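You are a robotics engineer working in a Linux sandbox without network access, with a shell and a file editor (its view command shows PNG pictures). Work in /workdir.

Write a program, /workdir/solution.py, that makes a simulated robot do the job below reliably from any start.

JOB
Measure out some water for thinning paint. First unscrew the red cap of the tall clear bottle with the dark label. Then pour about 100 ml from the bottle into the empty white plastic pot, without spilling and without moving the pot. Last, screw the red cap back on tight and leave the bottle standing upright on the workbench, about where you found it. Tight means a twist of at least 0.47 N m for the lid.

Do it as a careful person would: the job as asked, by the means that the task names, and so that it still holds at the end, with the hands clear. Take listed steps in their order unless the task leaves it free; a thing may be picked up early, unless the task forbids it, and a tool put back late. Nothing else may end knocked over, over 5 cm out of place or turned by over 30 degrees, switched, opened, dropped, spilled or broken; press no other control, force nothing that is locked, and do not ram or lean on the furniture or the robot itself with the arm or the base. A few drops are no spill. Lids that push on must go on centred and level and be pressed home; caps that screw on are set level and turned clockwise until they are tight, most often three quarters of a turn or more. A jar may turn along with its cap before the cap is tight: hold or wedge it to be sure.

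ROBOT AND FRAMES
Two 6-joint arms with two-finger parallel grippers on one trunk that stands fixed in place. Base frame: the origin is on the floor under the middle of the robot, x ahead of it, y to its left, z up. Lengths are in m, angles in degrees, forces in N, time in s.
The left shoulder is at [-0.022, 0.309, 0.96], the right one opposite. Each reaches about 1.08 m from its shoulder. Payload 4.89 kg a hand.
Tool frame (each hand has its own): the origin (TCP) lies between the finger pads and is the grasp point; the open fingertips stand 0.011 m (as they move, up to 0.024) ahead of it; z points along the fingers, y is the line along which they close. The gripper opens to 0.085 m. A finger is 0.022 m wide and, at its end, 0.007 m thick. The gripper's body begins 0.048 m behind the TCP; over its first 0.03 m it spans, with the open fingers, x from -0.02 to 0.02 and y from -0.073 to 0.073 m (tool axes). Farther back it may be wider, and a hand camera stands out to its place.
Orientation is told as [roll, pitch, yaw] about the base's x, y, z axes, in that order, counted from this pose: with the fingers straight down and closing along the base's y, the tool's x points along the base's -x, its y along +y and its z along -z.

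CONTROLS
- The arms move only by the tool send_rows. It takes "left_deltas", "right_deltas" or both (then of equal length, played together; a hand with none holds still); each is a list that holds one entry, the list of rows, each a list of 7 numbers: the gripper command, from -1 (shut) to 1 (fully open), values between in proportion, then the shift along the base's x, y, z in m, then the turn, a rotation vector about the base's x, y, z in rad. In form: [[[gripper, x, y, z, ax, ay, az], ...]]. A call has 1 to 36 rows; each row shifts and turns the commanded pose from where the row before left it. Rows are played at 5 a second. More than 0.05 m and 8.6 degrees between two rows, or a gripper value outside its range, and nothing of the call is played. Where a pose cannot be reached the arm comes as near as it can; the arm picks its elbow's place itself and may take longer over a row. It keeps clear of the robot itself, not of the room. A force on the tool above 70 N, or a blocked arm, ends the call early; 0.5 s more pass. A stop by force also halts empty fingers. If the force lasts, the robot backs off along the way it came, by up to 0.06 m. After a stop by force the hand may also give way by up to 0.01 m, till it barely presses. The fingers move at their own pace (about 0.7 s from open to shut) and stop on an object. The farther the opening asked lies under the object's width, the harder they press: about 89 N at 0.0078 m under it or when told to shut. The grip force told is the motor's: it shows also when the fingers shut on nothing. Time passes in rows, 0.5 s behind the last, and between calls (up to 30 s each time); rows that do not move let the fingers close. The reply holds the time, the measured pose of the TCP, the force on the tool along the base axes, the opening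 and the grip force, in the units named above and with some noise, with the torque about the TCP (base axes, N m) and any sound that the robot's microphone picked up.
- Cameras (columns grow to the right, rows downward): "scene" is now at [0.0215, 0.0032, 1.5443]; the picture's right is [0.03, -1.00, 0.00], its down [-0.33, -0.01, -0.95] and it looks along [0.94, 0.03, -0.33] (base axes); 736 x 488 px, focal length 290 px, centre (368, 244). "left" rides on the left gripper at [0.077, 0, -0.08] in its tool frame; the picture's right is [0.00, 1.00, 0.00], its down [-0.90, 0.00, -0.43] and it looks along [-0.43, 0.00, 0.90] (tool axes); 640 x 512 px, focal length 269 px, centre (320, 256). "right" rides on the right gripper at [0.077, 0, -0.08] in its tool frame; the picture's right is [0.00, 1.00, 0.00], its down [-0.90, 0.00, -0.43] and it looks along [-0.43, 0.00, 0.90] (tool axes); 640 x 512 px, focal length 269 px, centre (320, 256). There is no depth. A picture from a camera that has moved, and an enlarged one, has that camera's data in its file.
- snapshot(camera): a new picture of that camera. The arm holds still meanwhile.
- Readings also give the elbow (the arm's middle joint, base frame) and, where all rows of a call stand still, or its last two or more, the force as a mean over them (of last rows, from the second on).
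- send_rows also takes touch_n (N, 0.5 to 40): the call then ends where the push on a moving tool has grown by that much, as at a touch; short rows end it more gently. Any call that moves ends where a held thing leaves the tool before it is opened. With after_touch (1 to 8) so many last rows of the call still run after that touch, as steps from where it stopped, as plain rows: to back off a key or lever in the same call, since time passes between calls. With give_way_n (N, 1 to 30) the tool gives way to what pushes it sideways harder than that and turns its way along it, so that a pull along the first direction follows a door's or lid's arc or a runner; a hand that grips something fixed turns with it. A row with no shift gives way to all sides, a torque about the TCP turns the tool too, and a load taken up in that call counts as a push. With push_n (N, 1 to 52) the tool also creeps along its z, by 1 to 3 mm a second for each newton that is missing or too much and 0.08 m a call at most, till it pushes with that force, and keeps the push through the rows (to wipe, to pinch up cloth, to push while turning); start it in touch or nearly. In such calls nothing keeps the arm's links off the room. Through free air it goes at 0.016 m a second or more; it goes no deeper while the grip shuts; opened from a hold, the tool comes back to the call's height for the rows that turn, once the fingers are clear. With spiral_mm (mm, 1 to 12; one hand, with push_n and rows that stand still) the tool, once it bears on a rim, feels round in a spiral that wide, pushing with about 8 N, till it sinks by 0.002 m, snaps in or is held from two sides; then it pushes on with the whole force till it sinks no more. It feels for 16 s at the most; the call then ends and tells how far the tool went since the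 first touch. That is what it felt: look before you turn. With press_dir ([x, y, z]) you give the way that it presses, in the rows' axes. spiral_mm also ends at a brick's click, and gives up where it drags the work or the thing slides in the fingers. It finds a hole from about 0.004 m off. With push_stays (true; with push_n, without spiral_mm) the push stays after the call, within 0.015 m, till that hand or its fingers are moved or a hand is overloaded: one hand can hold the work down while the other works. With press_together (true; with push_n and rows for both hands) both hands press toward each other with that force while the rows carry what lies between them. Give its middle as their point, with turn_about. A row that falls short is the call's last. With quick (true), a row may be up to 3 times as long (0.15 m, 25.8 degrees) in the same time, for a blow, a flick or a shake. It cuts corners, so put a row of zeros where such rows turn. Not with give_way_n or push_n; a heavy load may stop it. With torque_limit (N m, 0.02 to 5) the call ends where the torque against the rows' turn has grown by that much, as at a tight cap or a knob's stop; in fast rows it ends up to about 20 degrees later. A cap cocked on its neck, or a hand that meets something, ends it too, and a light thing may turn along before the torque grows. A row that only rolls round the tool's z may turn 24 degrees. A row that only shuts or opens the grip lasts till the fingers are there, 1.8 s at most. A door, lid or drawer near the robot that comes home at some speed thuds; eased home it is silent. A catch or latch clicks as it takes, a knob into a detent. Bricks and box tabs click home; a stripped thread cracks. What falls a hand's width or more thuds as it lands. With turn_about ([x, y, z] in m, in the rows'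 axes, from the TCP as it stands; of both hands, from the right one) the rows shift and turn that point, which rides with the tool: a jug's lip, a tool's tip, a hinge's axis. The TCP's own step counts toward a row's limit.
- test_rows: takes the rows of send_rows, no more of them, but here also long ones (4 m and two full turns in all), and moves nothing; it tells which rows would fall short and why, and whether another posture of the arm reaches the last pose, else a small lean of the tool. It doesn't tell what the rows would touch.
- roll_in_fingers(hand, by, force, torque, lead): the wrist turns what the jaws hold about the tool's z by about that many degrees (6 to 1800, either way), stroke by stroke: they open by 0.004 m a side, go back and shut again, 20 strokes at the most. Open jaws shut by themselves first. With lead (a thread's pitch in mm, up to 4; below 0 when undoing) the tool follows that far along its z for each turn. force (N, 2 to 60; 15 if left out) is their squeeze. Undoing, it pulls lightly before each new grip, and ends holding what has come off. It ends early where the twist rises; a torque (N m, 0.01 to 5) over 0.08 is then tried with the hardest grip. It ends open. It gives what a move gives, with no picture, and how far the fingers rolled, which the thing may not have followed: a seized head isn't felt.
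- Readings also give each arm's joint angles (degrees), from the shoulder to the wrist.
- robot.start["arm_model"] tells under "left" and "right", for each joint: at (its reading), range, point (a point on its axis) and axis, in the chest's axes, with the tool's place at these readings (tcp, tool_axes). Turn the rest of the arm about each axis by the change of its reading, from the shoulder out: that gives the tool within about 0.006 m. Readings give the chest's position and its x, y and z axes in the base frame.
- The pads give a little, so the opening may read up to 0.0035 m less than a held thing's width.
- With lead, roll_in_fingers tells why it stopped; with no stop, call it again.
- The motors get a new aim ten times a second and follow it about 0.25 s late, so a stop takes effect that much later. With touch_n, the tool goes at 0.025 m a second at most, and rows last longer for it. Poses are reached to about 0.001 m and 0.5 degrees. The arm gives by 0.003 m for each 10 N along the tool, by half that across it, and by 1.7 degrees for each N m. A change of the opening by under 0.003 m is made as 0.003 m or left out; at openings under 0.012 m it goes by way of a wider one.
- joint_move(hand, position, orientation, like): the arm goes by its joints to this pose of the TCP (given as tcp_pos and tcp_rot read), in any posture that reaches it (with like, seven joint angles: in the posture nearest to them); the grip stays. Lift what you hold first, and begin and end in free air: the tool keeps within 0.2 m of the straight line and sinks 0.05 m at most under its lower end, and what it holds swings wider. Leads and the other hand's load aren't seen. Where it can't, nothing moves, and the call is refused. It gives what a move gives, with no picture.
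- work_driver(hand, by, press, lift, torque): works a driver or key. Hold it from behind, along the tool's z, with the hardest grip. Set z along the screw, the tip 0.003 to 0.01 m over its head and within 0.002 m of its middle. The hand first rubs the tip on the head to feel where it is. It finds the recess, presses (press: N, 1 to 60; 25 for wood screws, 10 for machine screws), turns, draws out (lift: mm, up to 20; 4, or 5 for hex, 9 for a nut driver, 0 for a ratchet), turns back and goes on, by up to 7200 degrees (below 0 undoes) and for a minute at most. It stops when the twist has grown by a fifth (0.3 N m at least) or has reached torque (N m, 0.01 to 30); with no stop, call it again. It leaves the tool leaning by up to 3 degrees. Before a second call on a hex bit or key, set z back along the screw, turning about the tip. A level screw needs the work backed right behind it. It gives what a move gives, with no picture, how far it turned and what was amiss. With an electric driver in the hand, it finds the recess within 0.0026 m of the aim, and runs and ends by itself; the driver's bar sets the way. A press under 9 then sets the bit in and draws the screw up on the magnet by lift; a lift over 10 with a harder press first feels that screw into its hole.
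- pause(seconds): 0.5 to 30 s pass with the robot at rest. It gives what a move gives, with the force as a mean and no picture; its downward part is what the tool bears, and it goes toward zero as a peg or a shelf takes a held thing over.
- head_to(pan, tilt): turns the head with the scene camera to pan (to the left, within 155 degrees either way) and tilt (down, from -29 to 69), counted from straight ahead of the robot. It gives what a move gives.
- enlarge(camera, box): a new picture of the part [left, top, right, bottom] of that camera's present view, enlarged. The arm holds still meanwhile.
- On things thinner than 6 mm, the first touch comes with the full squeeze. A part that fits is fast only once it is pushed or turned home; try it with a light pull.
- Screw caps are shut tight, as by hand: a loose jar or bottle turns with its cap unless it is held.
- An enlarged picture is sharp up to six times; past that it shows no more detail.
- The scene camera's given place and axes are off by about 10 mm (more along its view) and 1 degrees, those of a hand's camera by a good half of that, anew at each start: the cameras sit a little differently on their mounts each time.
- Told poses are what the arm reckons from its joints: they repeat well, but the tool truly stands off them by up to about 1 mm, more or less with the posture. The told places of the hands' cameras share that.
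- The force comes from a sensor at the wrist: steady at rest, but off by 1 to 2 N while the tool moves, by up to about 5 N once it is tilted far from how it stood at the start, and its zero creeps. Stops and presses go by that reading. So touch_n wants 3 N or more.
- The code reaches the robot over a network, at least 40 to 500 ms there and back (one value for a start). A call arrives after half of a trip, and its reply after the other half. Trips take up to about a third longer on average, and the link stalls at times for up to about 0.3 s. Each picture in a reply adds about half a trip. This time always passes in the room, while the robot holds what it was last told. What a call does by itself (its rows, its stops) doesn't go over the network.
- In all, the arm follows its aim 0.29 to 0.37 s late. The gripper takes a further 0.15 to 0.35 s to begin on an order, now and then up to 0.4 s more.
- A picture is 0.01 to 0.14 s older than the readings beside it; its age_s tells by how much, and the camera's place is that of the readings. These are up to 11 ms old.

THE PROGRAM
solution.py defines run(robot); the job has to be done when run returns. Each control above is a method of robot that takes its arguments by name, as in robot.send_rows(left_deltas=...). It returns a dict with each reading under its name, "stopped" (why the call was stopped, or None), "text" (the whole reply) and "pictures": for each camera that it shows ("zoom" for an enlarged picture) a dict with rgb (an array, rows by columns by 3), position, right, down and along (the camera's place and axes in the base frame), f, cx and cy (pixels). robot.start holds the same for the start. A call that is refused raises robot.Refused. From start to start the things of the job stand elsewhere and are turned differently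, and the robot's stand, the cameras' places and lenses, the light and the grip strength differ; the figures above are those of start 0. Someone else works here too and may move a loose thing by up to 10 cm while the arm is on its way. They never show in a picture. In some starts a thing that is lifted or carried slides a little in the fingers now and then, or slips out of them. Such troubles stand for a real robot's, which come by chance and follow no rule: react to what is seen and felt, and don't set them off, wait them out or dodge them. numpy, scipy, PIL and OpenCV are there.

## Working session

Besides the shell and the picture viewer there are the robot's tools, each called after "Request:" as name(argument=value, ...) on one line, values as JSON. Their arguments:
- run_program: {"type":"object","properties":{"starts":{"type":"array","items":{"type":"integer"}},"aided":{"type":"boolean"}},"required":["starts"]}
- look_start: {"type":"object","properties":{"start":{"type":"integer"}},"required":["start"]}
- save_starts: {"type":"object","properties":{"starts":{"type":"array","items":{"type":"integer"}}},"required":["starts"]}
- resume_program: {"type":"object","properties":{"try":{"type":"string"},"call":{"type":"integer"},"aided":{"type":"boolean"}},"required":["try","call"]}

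Start 0 reads:
time: 0.0
left_tcp_pos: [0.3883, 0.0089, 1.264]
left_tcp_rot: [0.0, 0.0, 0.0]
left_ft_force: [0.0, 0.0, 0.0]
left_ft_torque: [0.0, 0.0, 0.0]
left_gripper_width: 0.0853
left_grip_force: 0.0
left_joint angles: [36.6, 4.9, 0.0, 66.9, 71.8, 90.0, 36.7]
left_elbow: [0.085, 0.393, 1.3828]
right_tcp_pos: [0.3833, -0.279, 1.3328]
right_tcp_rot: [0.0, 0.0, 0.0]
right_ft_force: [0.0, 0.0, 0.0]
right_ft_torque: [0.0, 0.0, 0.0]
right_gripper_width: 0.0853
right_grip_force: 0.0
right_joint angles: [1.2, -14.8, 0.0, 73.4, 58.7, 90.0, 1.2]
right_elbow: [-0.0488, -0.4149, 1.3707]
chest position: [-0.0, -0.0, 0.9601]
chest axes: [[1.0, 0.0, 0.0], [0.0, 1.0, 0.0], [0.0, 0.0, 1.0]]
head pan, tilt: [1.7, 19.0]
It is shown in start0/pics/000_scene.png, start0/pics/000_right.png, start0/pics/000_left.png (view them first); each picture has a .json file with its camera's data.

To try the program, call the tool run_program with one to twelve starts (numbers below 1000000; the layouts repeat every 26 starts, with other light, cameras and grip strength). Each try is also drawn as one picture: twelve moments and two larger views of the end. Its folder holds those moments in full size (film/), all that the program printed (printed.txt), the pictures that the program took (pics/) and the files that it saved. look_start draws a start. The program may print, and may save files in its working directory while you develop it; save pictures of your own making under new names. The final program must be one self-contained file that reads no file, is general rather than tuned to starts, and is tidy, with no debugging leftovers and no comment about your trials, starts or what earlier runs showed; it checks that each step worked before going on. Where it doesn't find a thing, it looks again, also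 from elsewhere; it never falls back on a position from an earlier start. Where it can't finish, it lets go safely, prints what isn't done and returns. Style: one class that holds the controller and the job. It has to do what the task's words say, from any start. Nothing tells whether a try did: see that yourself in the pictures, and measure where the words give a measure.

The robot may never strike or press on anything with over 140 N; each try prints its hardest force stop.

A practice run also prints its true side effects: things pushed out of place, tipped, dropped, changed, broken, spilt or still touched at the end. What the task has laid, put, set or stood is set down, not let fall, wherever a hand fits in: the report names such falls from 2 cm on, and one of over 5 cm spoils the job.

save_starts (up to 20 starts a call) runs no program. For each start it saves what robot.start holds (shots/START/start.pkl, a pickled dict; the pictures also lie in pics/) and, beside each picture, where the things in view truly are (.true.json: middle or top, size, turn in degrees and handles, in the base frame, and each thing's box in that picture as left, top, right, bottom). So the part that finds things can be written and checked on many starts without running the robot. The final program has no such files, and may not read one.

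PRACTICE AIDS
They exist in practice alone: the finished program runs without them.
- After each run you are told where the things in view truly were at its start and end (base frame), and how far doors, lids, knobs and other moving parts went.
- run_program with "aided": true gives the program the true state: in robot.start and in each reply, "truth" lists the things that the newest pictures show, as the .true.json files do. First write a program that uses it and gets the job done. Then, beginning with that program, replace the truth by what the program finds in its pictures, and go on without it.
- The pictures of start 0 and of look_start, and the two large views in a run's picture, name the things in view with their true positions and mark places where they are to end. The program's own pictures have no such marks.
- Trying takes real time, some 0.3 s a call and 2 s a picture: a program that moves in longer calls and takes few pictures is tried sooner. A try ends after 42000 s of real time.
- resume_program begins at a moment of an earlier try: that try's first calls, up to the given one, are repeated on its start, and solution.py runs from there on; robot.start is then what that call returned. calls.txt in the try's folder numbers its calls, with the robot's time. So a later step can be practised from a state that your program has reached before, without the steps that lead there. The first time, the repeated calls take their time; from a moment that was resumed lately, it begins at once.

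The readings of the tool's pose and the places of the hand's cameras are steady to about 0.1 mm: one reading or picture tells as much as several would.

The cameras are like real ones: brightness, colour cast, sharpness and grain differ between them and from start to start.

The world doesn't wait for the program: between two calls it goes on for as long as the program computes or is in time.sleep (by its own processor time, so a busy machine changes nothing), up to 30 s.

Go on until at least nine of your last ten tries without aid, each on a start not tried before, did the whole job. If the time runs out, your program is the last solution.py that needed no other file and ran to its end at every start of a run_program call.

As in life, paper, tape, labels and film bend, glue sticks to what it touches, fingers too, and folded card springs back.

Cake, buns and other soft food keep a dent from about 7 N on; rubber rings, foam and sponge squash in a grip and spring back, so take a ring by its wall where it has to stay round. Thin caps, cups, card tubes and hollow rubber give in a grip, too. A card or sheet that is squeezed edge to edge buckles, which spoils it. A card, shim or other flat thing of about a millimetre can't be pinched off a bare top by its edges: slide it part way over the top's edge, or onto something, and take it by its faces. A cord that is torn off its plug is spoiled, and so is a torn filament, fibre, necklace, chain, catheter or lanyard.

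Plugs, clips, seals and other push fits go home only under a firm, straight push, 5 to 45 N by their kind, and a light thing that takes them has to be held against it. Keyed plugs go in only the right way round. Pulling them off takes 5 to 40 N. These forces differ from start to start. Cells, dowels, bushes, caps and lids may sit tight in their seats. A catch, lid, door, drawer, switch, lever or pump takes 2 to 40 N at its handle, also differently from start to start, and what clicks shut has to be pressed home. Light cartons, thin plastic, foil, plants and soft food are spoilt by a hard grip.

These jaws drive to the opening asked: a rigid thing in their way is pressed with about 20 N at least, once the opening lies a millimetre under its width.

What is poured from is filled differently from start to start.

```bash
cd /workdir; ls -laR . | head -50; cat start0/pics/*.json; nproc; free -g; python3 --version
```

```text
.:
total 16
drwxr-xr-x  4 agent agent 4096 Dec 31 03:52 .
drwxr-xr-x 22 root  root  4096 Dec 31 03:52 ..
drwxr-xr-x  2 agent agent 4096 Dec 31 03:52 pics
drwxr-xr-x  3 agent agent 4096 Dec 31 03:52 start0

./pics:
total 8
drwxr-xr-x 2 agent agent 4096 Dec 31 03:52 .
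drwxr-xr-x 4 agent agent 4096 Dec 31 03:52 ..

./start0:
total 12
drwxr-xr-x 3 agent agent 4096 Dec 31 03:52 .
drwxr-xr-x 4 agent agent 4096 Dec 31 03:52 ..
drwxr-xr-x 2 agent agent 4096 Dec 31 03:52 pics

./start0/pics:
total 1260
drwxr-xr-x 2 agent agent   4096 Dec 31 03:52 .
drwxr-xr-x 3 agent agent   4096 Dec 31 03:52 ..
-rw-r--r-- 1 agent agent    194 Jan  1  1970 000_left.json
-rw-r--r-- 1 agent agent 349136 Jan  1  1970 000_left.png
-rw-r--r-- 1 agent agent    195 Jan  1  1970 000_right.json
-rw-r--r-- 1 agent agent 381152 Jan  1  1970 000_right.png
-rw-r--r-- 1 agent agent    197 Jan  1  1970 000_scene.json
-rw-r--r-- 1 agent agent 532017 Jan  1  1970 000_scene.png
{"position": [0.3116, 0.0085, 1.345], "right": [-0.0009, 1.0, 0.0002], "down": [0.9023, 0.0007, 0.4312], "along": [0.4312, 0.0004, -0.9023], "f": 269.1, "cx": 320.0, "cy": 256.0, "age_s": 0.029}{"position": [0.3064, -0.28, 1.4123], "right": [-0.0004, 1.0, -0.0001], "down": [0.9021, 0.0004, 0.4316], "along": [0.4316, 0.0001, -0.9021], "f": 269.1, "cx": 320.0, "cy": 256.0, "age_s": 0.022}{"position": [0.0215, 0.0032, 1.5443], "right": [0.0302, -0.9995, 0.0], "down": [-0.326, -0.0098, -0.9453], "along": [0.9449, 0.0285, -0.3261], "f": 289.8, "cx": 368.0, "cy": 244.0, "age_s": 0.031}2
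               total        used        free      shared  buff/cache   available
Mem:               3           0           3           0           0           3
Swap:              0           0           0
Python 3.13.15
```

View /workdir/start0/pics/000_scene.png

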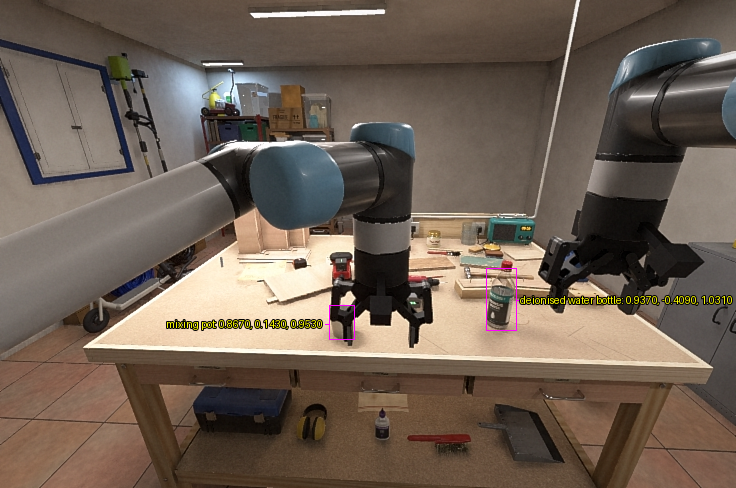

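View /workdir/start0/pics/000_left.png

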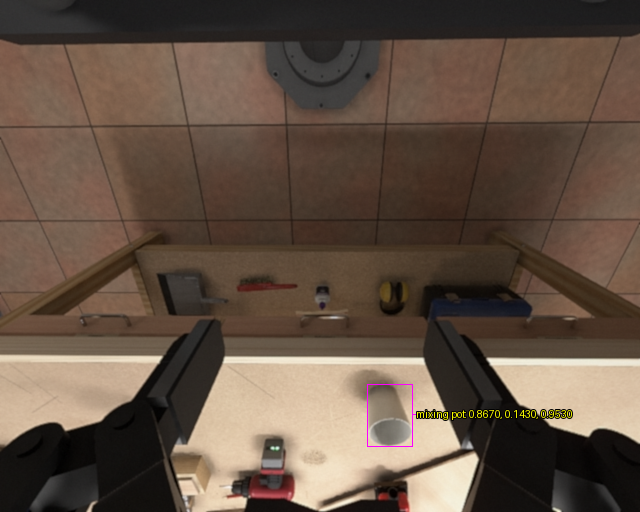

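View /workdir/start0/pics/000_right.png

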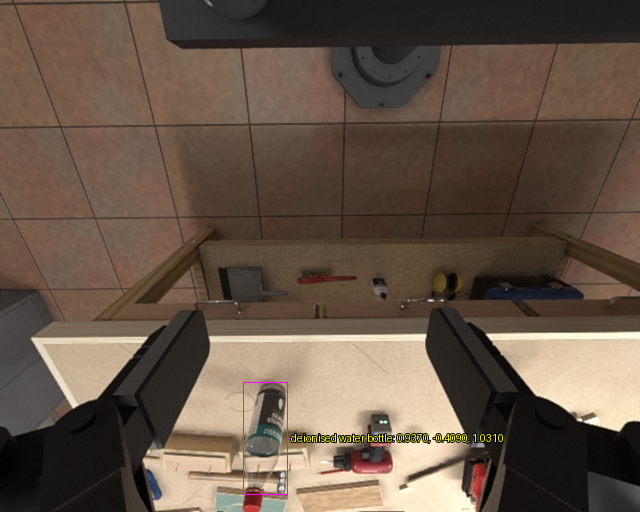

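Request:
save_starts(starts=[0,1,2,3,4,5,6,7,8,9,10,11,12,13,14,15])

```text
shots/0: start.pkl, pics/000_scene.true.json, pics/000_right.true.json, pics/000_left.true.json
shots/1: start.pkl, pics/000_scene.true.json, pics/000_right.true.json, pics/000_left.true.json
shots/2: start.pkl, pics/000_scene.true.json, pics/000_right.true.json, pics/000_left.true.json
shots/3: start.pkl, pics/000_scene.true.json, pics/000_right.true.json, pics/000_left.true.json
shots/4: start.pkl, pics/000_scene.true.json, pics/000_right.true.json, pics/000_left.true.json
shots/5: start.pkl, pics/000_scene.true.json, pics/000_right.true.json, pics/000_left.true.json
shots/6: start.pkl, pics/000_scene.true.json, pics/000_right.true.json, pics/000_left.true.json
shots/7: start.pkl, pics/000_scene.true.json, pics/000_right.true.json, pics/000_left.true.json
shots/8: start.pkl, pics/000_scene.true.json, pics/000_right.true.json, pics/000_left.true.json
shots/9: start.pkl, pics/000_scene.true.json, pics/000_right.true.json, pics/000_left.true.json
shots/10: start.pkl, pics/000_scene.true.json, pics/000_right.true.json, pics/000_left.true.json
shots/11: start.pkl, pics/000_scene.true.json, pics/000_right.true.json, pics/000_left.true.json
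shots/12: start.pkl, pics/000_scene.true.json, pics/000_right.true.json, pics/000_left.true.json
shots/13: start.pkl, pics/000_scene.true.json, pics/000_right.true.json, pics/000_left.true.json
shots/14: start.pkl, pics/000_scene.true.json, pics/000_right.true.json, pics/000_left.true.json
shots/15: start.pkl, pics/000_scene.true.json, pics/000_right.true.json, pics/000_left.true.json
```

```bash
cd /workdir; ls -R shots/0; cat shots/0/pics/000_scene.true.json; echo; python3 -c "
import pickle, json
s=pickle.load(open('shots/0/start.pkl','rb'))
for k,v in s.items():
    if k=='pictures':
        for c,p in v.items(): print(c,{a:(b if a!='rgb' else b.shape) for a,b in p.items()})
    else: print(k,':',v)
"; pip list 2>/dev/null
```

```text
shots/0:
pics
start.pkl

shots/0/pics:
000_left.json
000_left.png
000_left.true.json
000_right.json
000_right.png
000_right.true.json
000_scene.json
000_scene.png
000_scene.true.json
{"time_s": 0.0, "things": [{"name": "deionised water bottle", "centre": [0.937, -0.409, 1.031], "size": [0.076, 0.076, 0.243], "yaw": -141.0, "tilt": 0, "foot_top_z": [0.91, 1.153], "box": [486, 268, 516, 330]}, {"name": "mixing pot", "centre": [0.867, 0.143, 0.953], "size": [0.088, 0.086, 0.085], "yaw": -51.0, "tilt": 0, "foot_top_z": [0.91, 0.995], "box": [329, 305, 354, 339]}]}
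stopped : None
text : time: 0.0
left_tcp_pos: [0.3883, 0.0089, 1.264]
left_tcp_rot: [0.0, 0.0, 0.0]
left_ft_force: [0.0, 0.0, 0.0]
left_ft_torque: [0.0, 0.0, 0.0]
left_gripper_width: 0.0853
left_grip_force: 0.0
left_joint angles: [36.6, 4.9, 0.0, 66.9, 71.8, 90.0, 36.7]
left_elbow: [0.085, 0.393, 1.3828]
right_tcp_pos: [0.3833, -0.279, 1.3328]
right_tcp_rot: [0.0, 0.0, 0.0]
right_ft_force: [0.0, 0.0, 0.0]
right_ft_torque: [0.0, 0.0, 0.0]
right_gripper_width: 0.0853
right_grip_force: 0.0
right_joint angles: [1.2, -14.8, 0.0, 73.4, 58.7, 90.0, 1.2]
right_elbow: [-0.0488, -0.4149, 1.3707]
chest position: [-0.0, -0.0, 0.9601]
chest axes: [[1.0, 0.0, 0.0], [0.0, 1.0, 0.0], [0.0, 0.0, 1.0]]
head pan, tilt: [1.7, 19.0]
time : 0.0
left_tcp_pos : [0.3883, 0.0089, 1.264]
left_tcp_rot : [0.0, 0.0, 0.0]
left_ft_force : [0.0, 0.0, 0.0]
left_ft_torque : [0.0, 0.0, 0.0]
left_gripper_width : 0.0853
left_grip_force : 0.0
left_joint angles : [36.6, 4.9, 0.0, 66.9, 71.8, 90.0, 36.7]
left_elbow : [0.085, 0.393, 1.3828]
right_tcp_pos : [0.3833, -0.279, 1.3328]
right_tcp_rot : [0.0, 0.0, 0.0]
right_ft_force : [0.0, 0.0, 0.0]
right_ft_torque : [0.0, 0.0, 0.0]
right_gripper_width : 0.0853
right_grip_force : 0.0
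right_joint angles : [1.2, -14.8, 0.0, 73.4, 58.7, 90.0, 1.2]
right_elbow : [-0.0488, -0.4149, 1.3707]
chest position : [-0.0, -0.0, 0.9601]
chest axes : [[1.0, 0.0, 0.0], [0.0, 1.0, 0.0], [0.0, 0.0, 1.0]]
head pan, tilt : [1.7, 19.0]
scene {'position': array([0.0215, 0.0032, 1.5443]), 'right': array([ 0.0302, -0.9995,  0.    ]), 'down': array([-0.326 , -0.0098, -0.9453]), 'along': array([ 0.9449,  0.0285, -0.3261]), 'f': 289.8, 'cx': 368.0, 'cy': 244.0, 'age_s': 0.031, 'rgb': (488, 736, 3)}
right {'position': array([ 0.3064, -0.28  ,  1.4123]), 'right': array([-4.e-04,  1.e+00, -1.e-04]), 'down': array([9.021e-01, 4.000e-04, 4.316e-01]), 'along': array([ 4.316e-01,  1.000e-04, -9.021e-01]), 'f': 269.1, 'cx': 320.0, 'cy': 256.0, 'age_s': 0.022, 'rgb': (512, 640, 3)}
left {'position': array([0.3116, 0.0085, 1.345 ]), 'right': array([-9.e-04,  1.e+00,  2.e-04]), 'down': array([9.023e-01, 7.000e-04, 4.312e-01]), 'along': array([ 4.312e-01,  4.000e-04, -9.023e-01]), 'f': 269.1, 'cx': 320.0, 'cy': 256.0, 'age_s': 0.029, 'rgb': (512, 640, 3)}
arm_model : {'left': {'at': [36.63, 4.89, 0.0, 66.89, 71.78, 90.0, 36.67], 'range': [[-170.0, 170.0], [-95.0, 112.0], [0.0, 0.0], [2.0, 164.0], [-66.0, 273.0], [-170.0, 170.0], [-175.0, 175.0]], 'point': [[0.06, 0.42, 0.0], [-0.0223, 0.3093, 0.0], [-0.0223, 0.3093, 0.0], [0.0849, 0.3928, 0.4235], [0.3837, 0.1706, 0.546], [0.3079, 0.0687, 0.546], [0.3882, 0.009, 0.446]], 'axis': [[0.0, 0.0, -1.0], [0.5967, 0.8025, 0.0], [0.0, 0.0, 0.0], [0.5967, 0.8025, 0.0], [-0.5967, -0.8025, 0.0], [0.8025, -0.5967, 0.0001], [-0.0001, 0.0001, 1.0]], 'slides': [False, False, False, False, False, False, False], 'tcp': [0.3882, 0.009, 0.304], 'tool_axes': [[-1.0, -0.0006, -0.0001], [-0.0006, 1.0, -0.0001], [0.0001, -0.0001, -1.0]]}, 'right': {'at': [1.24, -14.79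, 0.0, 73.45, 58.67, 90.0, 1.24], 'range': [[-170.0, 170.0], [-95.0, 112.0], [0.0, 0.0], [2.0, 164.0], [-66.0, 273.0], [-170.0, 170.0], [-175.0, 175.0]], 'point': [[0.06, -0.42, 0.0], [0.057, -0.282, 0.0], [0.057, -0.282, 0.0], [-0.0486, -0.4153, 0.4109], [0.2861, -0.4081, 0.6148], [0.2833, -0.2811, 0.6148], [0.3833, -0.279, 0.5149]], 'axis': [[0.0, 0.0, 1.0], [-0.0216, 0.9998, 0.0], [0.0, 0.0, 0.0], [-0.0216, 0.9998, 0.0], [0.0216, -0.9998, 0.0], [-0.9998, -0.0216, -0.0003], [0.0003, 0.0, -1.0]], 'slides': [False, False, False, False, False, False, False], 'tcp': [0.3834, -0.279, 0.3728], 'tool_axes': [[-1.0, 0.0, -0.0003], [0.0, 1.0, 0.0], [0.0003, 0.0, -1.0]]}}
```

```bash
cd /workdir; python3 -c "
import pickle, json, glob
for i in range(16):
    s=pickle.load(open(f'shots/{i}/start.pkl','rb'))
    th={}
    for c in ['scene','left','right']:
        for t in json.load(open(f'shots/{i}/pics/000_{c}.true.json'))['things']: th[t['name']]=t
    print(i, s['left_tcp_pos'], s['right_tcp_pos'], s['head pan, tilt'], s['chest position'], s['pictures']['scene']['f'], s['pictures']['left']['f'],s['pictures']['right']['f'])
    for n,t in th.items(): print('    ',n,t['centre'],t['size'],t['yaw'],t['foot_top_z'])
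"
python3 -c "
from PIL import Image
W,H=736,488
for k in range(2):
    im=Image.new('RGB',(W*2,H*4))
    for j in range(8):
        im.paste(Image.open(f'/workdir/shots/{k*8+j}/pics/000_scene.png'),((j%2)*W,(j//2)*H))
    im.save(f'/tmp/m{k}.png')
"; python3 -c "import numpy,scipy,cv2,PIL;print(numpy.__version__,scipy.__version__,cv2.__version__,PIL.__version__)"; python3 -c "import matplotlib"
```

```text
0 [0.3883, 0.0089, 1.264] [0.3833, -0.279, 1.3328] [1.7, 19.0] [-0.0, -0.0, 0.9601] 289.8 269.1 269.1
     deionised water bottle [0.937, -0.409, 1.031] [0.076, 0.076, 0.243] -141.0 [0.91, 1.153]
     mixing pot [0.867, 0.143, 0.953] [0.088, 0.086, 0.085] -51.0 [0.91, 0.995]
1 [0.3615, 0.1415, 1.3353] [0.3673, -0.1267, 1.2642] [-1.5, 30.7] [0.0001, 0.0, 0.9601] 355.7 269.1 269.1
     deionised water bottle [0.933, -0.053, 1.031] [0.076, 0.076, 0.243] 76.0 [0.91, 1.153]
     mixing pot [0.933, 0.186, 0.953] [0.088, 0.086, 0.085] -164.0 [0.91, 0.995]
2 [0.3838, 0.0563, 1.3299] [0.3402, -0.1861, 1.2982] [-5.1, 30.7] [-0.0, -0.0001, 0.9599] 338.2 269.1 269.1
     deionised water bottle [0.83, -0.25, 1.031] [0.076, 0.076, 0.243] -90.0 [0.91, 1.153]
     mixing pot [0.85, 0.1, 0.953] [0.088, 0.086, 0.085] -90.0 [0.91, 0.995]
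3 [0.3879, -0.0176, 1.289] [0.3307, -0.3398, 1.3396] [-19.7, 33.5] [0.0, 0.0001, 0.96] 326.7 269.1 269.1
     deionised water bottle [0.862, -0.536, 1.031] [0.076, 0.076, 0.243] 4.0 [0.91, 1.153]
     mixing pot [0.844, 0.033, 0.953] [0.088, 0.086, 0.085] -20.0 [0.91, 0.995]
4 [0.4308, 0.1991, 1.2643] [0.3631, -0.1374, 1.3219] [-3.1, 23.4] [0.0003, -0.0, 0.9601] 340.6 269.1 269.1
     deionised water bottle [0.986, 0.028, 1.031] [0.076, 0.076, 0.243] -123.0 [0.91, 1.153]
     mixing pot [0.932, 0.177, 0.953] [0.088, 0.086, 0.085] 19.0 [0.91, 0.995]
5 [0.3705, 0.1156, 1.2638] [0.4385, -0.1809, 1.2632] [6.8, 19.8] [-0.0001, 0.0001, 0.96] 310.7 269.1 269.1
     deionised water bottle [0.886, -0.14, 1.031] [0.076, 0.076, 0.243] -23.0 [0.91, 1.153]
     mixing pot [0.884, 0.211, 0.953] [0.088, 0.086, 0.085] 157.0 [0.91, 0.995]
6 [0.3862, 0.031, 1.2638] [0.4047, -0.388, 1.3054] [-14.2, 29.8] [-0.0, 0.0, 0.96] 320.8 269.1 269.1
     deionised water bottle [0.915, -0.397, 1.031] [0.076, 0.076, 0.243] -91.0 [0.91, 1.153]
     mixing pot [0.975, 0.06, 0.953] [0.088, 0.086, 0.085] -123.0 [0.91, 0.995]
7 [0.3788, 0.0853, 1.2639] [0.4053, -0.2463, 1.2863] [5.9, 25.1] [0.0, -0.0, 0.96] 364.9 269.1 269.1
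     deionised water bottle [0.832, -0.236, 1.031] [0.076, 0.076, 0.243] -93.0 [0.91, 1.153]
     mixing pot [0.843, 0.223, 0.953] [0.088, 0.086, 0.085] 174.0 [0.91, 0.995]
     lid [0.832, -0.236, 1.145] [0.035, 0.035, 0.022] -93.0 [1.134, 1.156]
8 [0.3877, 0.018, 1.3064] [0.4093, -0.3827, 1.3065] [-10.9, 33.3] [0.0, -0.0, 0.9601] 359.4 269.1 269.1
     deionised water bottle [0.788, -0.365, 1.031] [0.076, 0.076, 0.243] -48.0 [0.91, 1.153]
     mixing pot [0.831, 0.268, 0.953] [0.088, 0.086, 0.085] -170.0 [0.91, 0.995]
     lid [0.788, -0.365, 1.145] [0.035, 0.035, 0.022] -48.0 [1.134, 1.156]
9 [0.3794, 0.0813, 1.2643] [0.4055, -0.2456, 1.2639] [-17.6, 29.4] [-0.0001, 0.0, 0.9602] 291.7 269.1 269.1
     deionised water bottle [0.743, -0.192, 1.031] [0.076, 0.076, 0.243] 7.0 [0.91, 1.153]
     mixing pot [0.808, 0.011, 0.953] [0.088, 0.086, 0.085] -110.0 [0.91, 0.995]
     lid [0.743, -0.192, 1.145] [0.035, 0.035, 0.022] 7.0 [1.134, 1.156]
10 [0.339, 0.1873, 1.3389] [0.372, -0.1096, 1.2639] [15.3, 27.7] [-0.0001, -0.0, 0.9599] 309.1 269.1 269.1
     deionised water bottle [0.953, 0.064, 1.031] [0.076, 0.076, 0.243] 150.0 [0.91, 1.153]
     mixing pot [0.832, 0.221, 0.953] [0.088, 0.086, 0.085] 133.0 [0.91, 0.995]
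11 [0.3519, 0.1641, 1.3256] [0.3603, -0.1436, 1.2643] [3.7, 21.5] [-0.0001, 0.0001, 0.96] 291.3 269.1 269.1
     deionised water bottle [0.894, -0.08, 1.031] [0.076, 0.076, 0.243] 70.0 [0.91, 1.153]
     mixing pot [0.93, 0.243, 0.953] [0.088, 0.086, 0.085] 145.0 [0.91, 0.995]
12 [0.3809, 0.0751, 1.3167] [0.4122, -0.2354, 1.2636] [-8.8, 32.4] [-0.0002, -0.0001, 0.96] 309.0 269.1 269.1
     deionised water bottle [1.04, -0.262, 1.031] [0.076, 0.076, 0.243] 109.0 [0.91, 1.153]
     mixing pot [0.896, 0.164, 0.953] [0.088, 0.086, 0.085] 73.0 [0.91, 0.995]
13 [0.386, 0.0413, 1.2916] [0.338, -0.3322, 1.3298] [-7.3, 33.6] [0.0002, -0.0, 0.96] 280.8 269.1 269.1
     deionised water bottle [0.788, -0.359, 1.031] [0.076, 0.076, 0.243] -109.0 [0.91, 1.153]
     mixing pot [0.753, 0.169, 0.953] [0.088, 0.086, 0.085] 6.0 [0.91, 0.995]
14 [0.4243, 0.2108, 1.2639] [0.3656, -0.1294, 1.2639] [-2.5, 27.8] [0.0001, -0.0001, 0.9601] 355.3 269.1 269.1
     deionised water bottle [0.826, -0.067, 1.031] [0.076, 0.076, 0.243] -164.0 [0.91, 1.153]
     mixing pot [0.801, 0.17, 0.953] [0.088, 0.086, 0.085] -66.0 [0.91, 0.995]
15 [0.3632, 0.1376, 1.3265] [0.367, -0.128, 1.3056] [10.5, 38.3] [0.0001, -0.0, 0.96] 377.5 269.1 269.1
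     deionised water bottle [0.891, -0.056, 1.031] [0.076, 0.076, 0.243] -121.0 [0.91, 1.153]
     mixing pot [0.905, 0.174, 0.953] [0.088, 0.086, 0.085] 2.0 [0.91, 0.995]
2.3.5 1.16.1 4.12.0 12.3.0Traceback (most recent call last):
  File "<string>", line 1, in <module>
    import matplotlib
ModuleNotFoundError: No module named 'matplotlib'
```

View /tmp/m0.png

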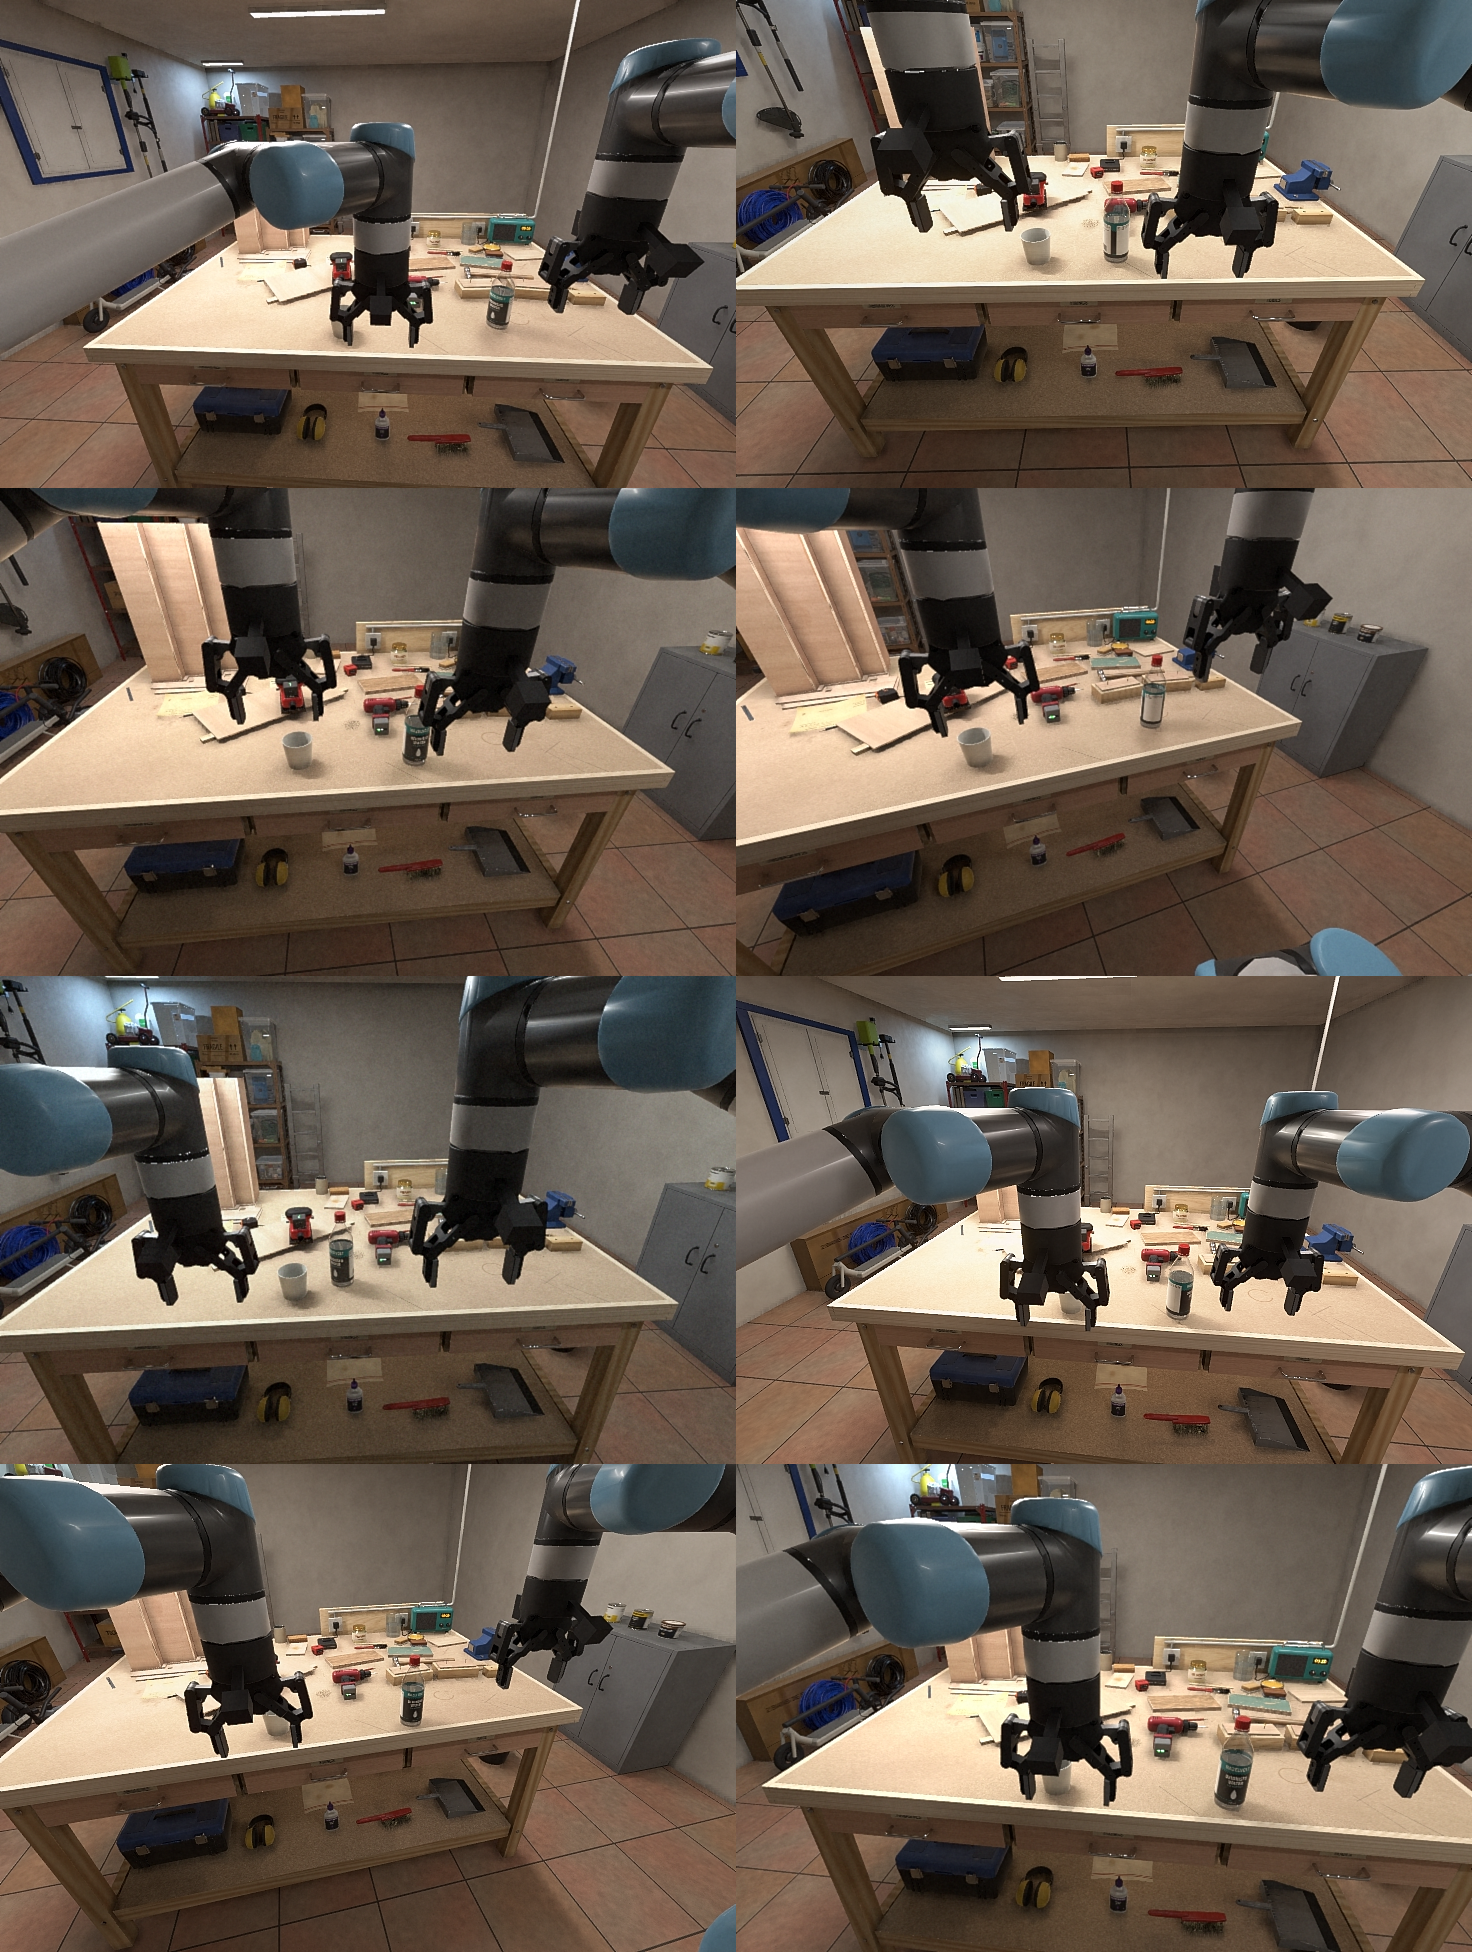

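View /tmp/m1.png

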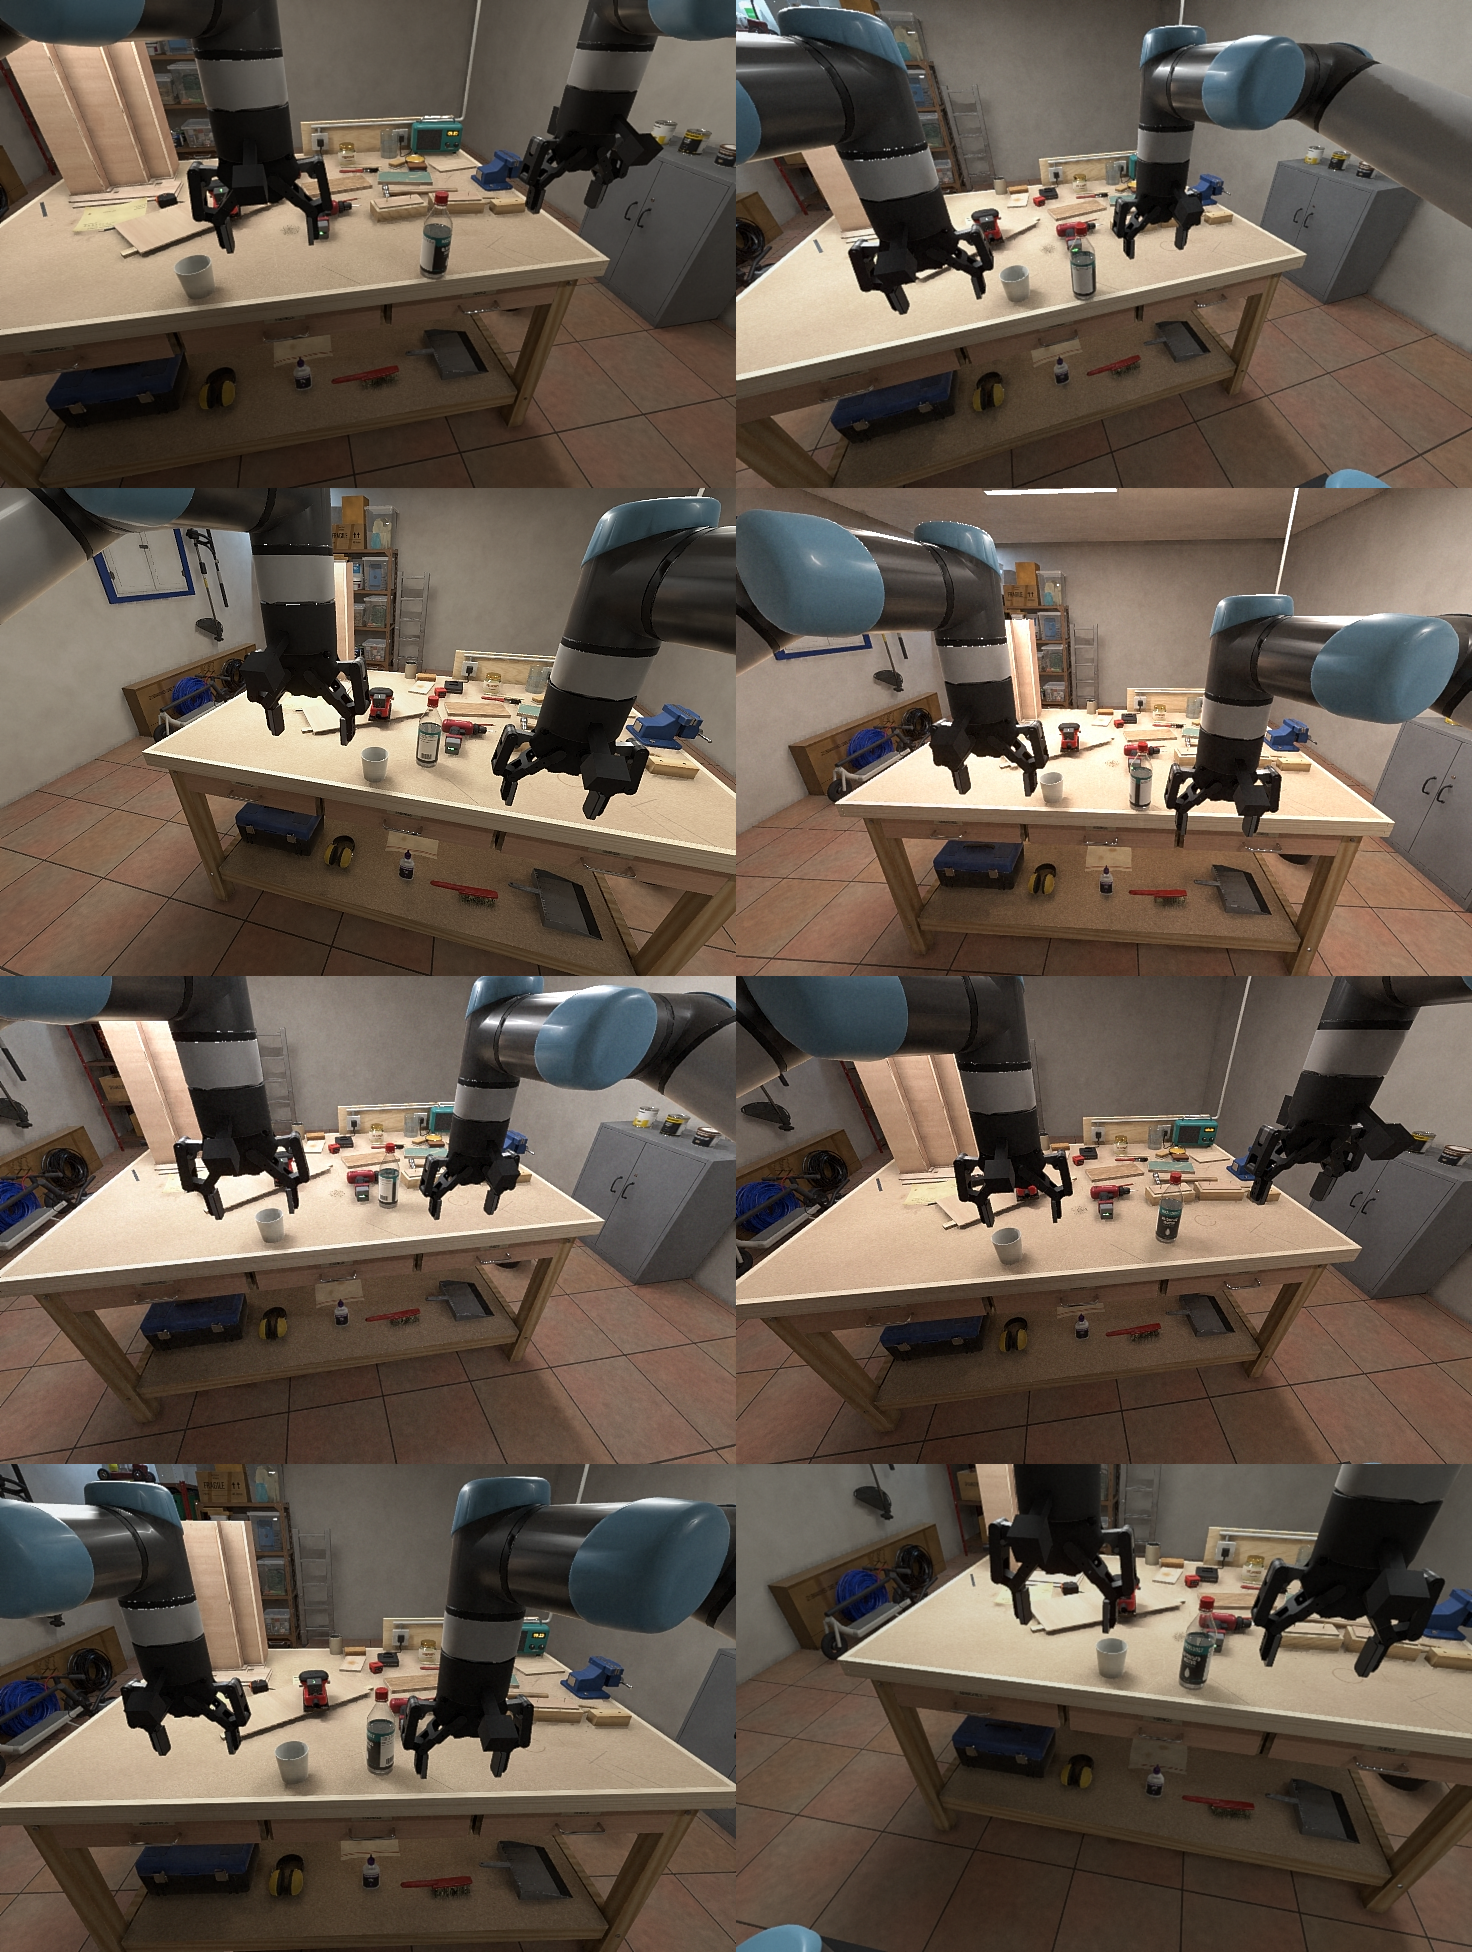

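```bash
mkdir -p /workdir/dev && cd /workdir && cat > dev/kin.py <<'EOF'
import numpy as np
from scipy.spatial.transform import Rotation as Rot
DOWN = np.diag([-1.0, 1.0, -1.0])
UP = np.array([0,0,1.0])
def rot(v): return Rot.from_rotvec(v).as_matrix()
def from_rpy(a): return Rot.from_euler('xyz', a, degrees=True).as_matrix() @ DOWN
def to_rpy(R):
    import warnings
    with warnings.catch_warnings():
        warnings.simplefilter('ignore')
        return Rot.from_matrix(R @ DOWN).as_euler('xyz', degrees=True)
def side(az, pitch=0.0):
    """fingers level, heading az, camera on top; pitch>0 points down"""
    R = np.array([[0,0,1.0],[0,-1,0],[1,0,0]])
    return rot(UP*np.radians(az)) @ rot(np.array([0,1.0,0])*np.radians(pitch)) @ R
def top(yaw): return rot(UP*np.radians(yaw)) @ DOWN
class Kin:
    def __init__(s, start, hand):
        m = start['arm_model'][hand]
        s.at = np.array(m['at']); s.range = np.array(m['range'])
        s.c = np.array(start['chest position'])
        s.pt = np.array(m['point']) + s.c; s.ax = np.array(m['axis'])
        s.tcp = np.array(m['tcp']) + s.c; s.R = np.array(m['tool_axes']).T
    def fk(s, q):
        R = np.eye(3); t = np.zeros(3); pts = []; axs = []
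        for p, a, d in zip(s.pt, s.ax, np.radians(np.array(q) - s.at)):
            pts.append(R @ p + t); axs.append(R @ a)
            J = rot(a * d)
            t = R @ (p - J @ p) + t; R = R @ J
        return R @ s.tcp + t, R @ s.R, np.array(pts), np.array(axs)
    def ik(s, p, R, seed):
        q = np.array(seed, float)
        for _ in range(100):
            pp, RR, pts, axs = s.fk(q)
            e = np.r_[p - pp, 0.3*Rot.from_matrix(R @ RR.T).as_rotvec()]
            if np.linalg.norm(e) < 2e-4: return q
            J = np.c_[np.cross(axs, pp - pts), 0.3*axs].T
            dq = np.degrees(J.T @ np.linalg.solve(J @ J.T + 1e-4*np.eye(6), e))
            dq *= min(1, 15/np.abs(dq).max())
            q = np.clip(q + dq, s.range[:,0], s.range[:,1])
        return None
EOF
cat > dev/t1.py <<'EOF'
import pickle, json, numpy as np
from kin import *
np.set_printoptions(precision=3, suppress=True, linewidth=200)
for i in range(16):
    s=pickle.load(open(f'../shots/{i}/start.pkl','rb'))
    th={}
    for c in ['scene','left','right']:
        for t in json.load(open(f'../shots/{i}/pics/000_{c}.true.json'))['things']: th[t['name']]=t
    b=np.array(th['deionised water bottle']['centre']); b[2]=1.02
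    out=[]
    for h,sg in (('left',1),('right',-1)):
        k=Kin(s,h)
        ok=[]
        for az in range(-80,81,5):
            q=k.ik(b,side(az),[20,40,0,70,20,-90,0])
            if q is not None and q[3]>15: ok.append(az)
        out.append((ok[0],ok[-1]) if ok else None)
    print(i,b,out)
k=Kin(s,'right')
for x in (0.72,0.76,0.8,0.84):
  for y in (-0.1,-0.15,-0.2,-0.25,-0.3):
    print(x,y,[None if (q:=k.ik(np.array([x,y,z]),top(0),[10,30,0,50,80,90,0])) is None else round(q[3]) for z in (1.145,1.18,1.22)])
EOF
cd dev && python3 t1.py
```

```text
0 [ 0.937 -0.409  1.02 ] [None, (-60, 65)]
1 [ 0.933 -0.053  1.02 ] [(-60, 5), (-25, 70)]
2 [ 0.83 -0.25  1.02] [(-65, -20), (-55, 80)]
3 [ 0.862 -0.536  1.02 ] [None, (-80, 70)]
4 [0.986 0.028 1.02 ] [(-50, 5), (10, 45)]
5 [ 0.886 -0.14   1.02 ] [(-65, -5), (-45, 80)]
6 [ 0.915 -0.397  1.02 ] [None, (-65, 70)]
7 [ 0.832 -0.236  1.02 ] [(-65, -15), (-55, 80)]
8 [ 0.788 -0.365  1.02 ] [None, (-65, 80)]
9 [ 0.743 -0.192  1.02 ] [(-80, 10), (-50, 80)]
10 [0.953 0.064 1.02 ] [(-65, 20), (5, 50)]
11 [ 0.894 -0.08   1.02 ] [(-70, 5), (-35, 80)]
12 [ 1.04  -0.262  1.02 ] [None, (-25, 40)]
13 [ 0.788 -0.359  1.02 ] [None, (-65, 80)]
14 [ 0.826 -0.067  1.02 ] [(-80, 25), (-45, 80)]
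15 [ 0.891 -0.056  1.02 ] [(-70, 15), (-30, 80)]
0.72 -0.1 [45, 37, 25]
0.72 -0.15 [51, 44, 33]
0.72 -0.2 [56, 49, 40]
0.72 -0.25 [59, 53, 44]
0.72 -0.3 [62, 55, 47]
0.76 -0.1 [33, 21, None]
0.76 -0.15 [40, 31, 13]
0.76 -0.2 [45, 37, 24]
0.76 -0.25 [49, 42, 31]
0.76 -0.3 [52, 45, 35]
0.8 -0.1 [7, None, None]
0.8 -0.15 [24, None, None]
0.8 -0.2 [32, 19, None]
0.8 -0.25 [37, 27, None]
0.8 -0.3 [40, 31, 14]
0.84 -0.1 [None, None, None]
0.84 -0.15 [None, None, None]
0.84 -0.2 [None, None, None]
0.84 -0.25 [16, None, None]
0.84 -0.3 [23, None, None]
```

```bash
cd /workdir && cat > dev/base.py <<'EOF'
class Base:
    def __init__(s, robot):
        s.robot = robot; s.r = robot.start
        s.kin = {h: Kin(robot.start, h) for h in ('left','right')}
        s.grip = {'left':1.0,'right':1.0}
    def pose(s, h):
        return np.array(s.r[h+'_tcp_pos']), from_rpy(s.r[h+'_tcp_rot'])
    def call(s, name, show=False, **kw):
        r = getattr(s.robot, name)(**kw)
        if 'left_tcp_pos' in r: s.r = r
        if show: print('---', name, {k:v for k,v in kw.items() if 'deltas' not in k}); print(r['text']); print(list(r.keys()), list(r.get('pictures',{})))
        elif r.get('stopped'): print(name, 'stopped:', r['stopped'])
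        return r
    def q(s,h): return np.array(s.r[h+'_joint angles'])
    def jmove(s, h, p, R, seed=None, show=False):
        q = s.kin[h].ik(np.array(p), R, s.q(h) if seed is None else seed)
        print('jmove', h, np.round(p,3), None if q is None else np.round(q,1))
        return s.call('joint_move', show, hand=h, position=[float(v) for v in p], orientation=[float(v) for v in to_rpy(R)], like=[float(v) for v in q])
    def rows(s, h, rows, show=False, **kw):
        return s.call('send_rows', show, **{h+'_deltas': [[[float(v) for v in r] for r in rows]]}, **kw)
    def move(s, h, p=None, R=None, step=0.03, turn=6, show=False, **kw):
        p0, R0 = s.pose(h)
        d = np.zeros(3) if p is None else np.array(p) - p0
        w = np.zeros(3) if R is None else Rot.from_matrix(R @ R0.T).as_rotvec()
        n = int(max(1, np.ceil(np.linalg.norm(d)/step), np.ceil(np.degrees(np.linalg.norm(w))/turn)))
        rows = [[s.grip[h], *(d/n), *(w/n)]]*n
        for i in range(0, n, 36):
            r = s.rows(h, rows[i:i+36], show, **kw)
            if r['stopped']: break
        return r
    def jaws(s, h, width, show=False, n=1):
        s.grip[h] = float(np.clip(width/0.085*2-1, -1, 1))
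        return s.rows(h, [[s.grip[h],0,0,0,0,0,0]]*n, show)
    def truth(s, name):
        for t in s.r.get('truth', []):
            if name in t['name']: return t
EOF
cat > dev/e1.py <<'EOF'
def run(robot):
    import os
    print(os.getcwd(), os.listdir('.'))
    s = Base(robot)
    print(robot.start.get('truth'))
    b = np.array(s.truth('bottle')['centre']); pot = np.array(s.truth('pot')['centre'])
    for k in range(3): s.call('pause', True, seconds=1.0)
    s.jmove('right', [0.45,-0.45,1.25], side(0), [0,20,0,100,30,-90,0], show=True)
    s.jmove('left', [0.45,0.45,1.25], side(0), [0,20,0,100,30,-90,0], show=True)
    s.call('head_to', True, pan=0, tilt=35)
    s.call('enlarge', True, camera='scene', box=[300,150,450,300])
    s.move('right', [b[0]-0.25,b[1],1.06], side(0), show=True)
    s.move('left', [pot[0]-0.15,pot[1],1.12], side(0), show=True)
    s.call('snapshot', True, camera='right')
    s.call('enlarge', True, camera='right', box=[240,40,400,260])
    s.call('enlarge', True, camera='left', box=[240,200,400,360])
    for T in (0.5,0.5,0.5,1,1,1,2,2,2,5,5,5,10,10,30,30,30):
        r=s.call('pause', seconds=T); print(T, r['time'], r['left_ft_force'], r['right_ft_force'], r['left_ft_torque'], r['right_ft_torque'])
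    print(r['text'])
EOF
cat dev/kin.py dev/base.py dev/e1.py > solution.py
```

```text
(no output)
```

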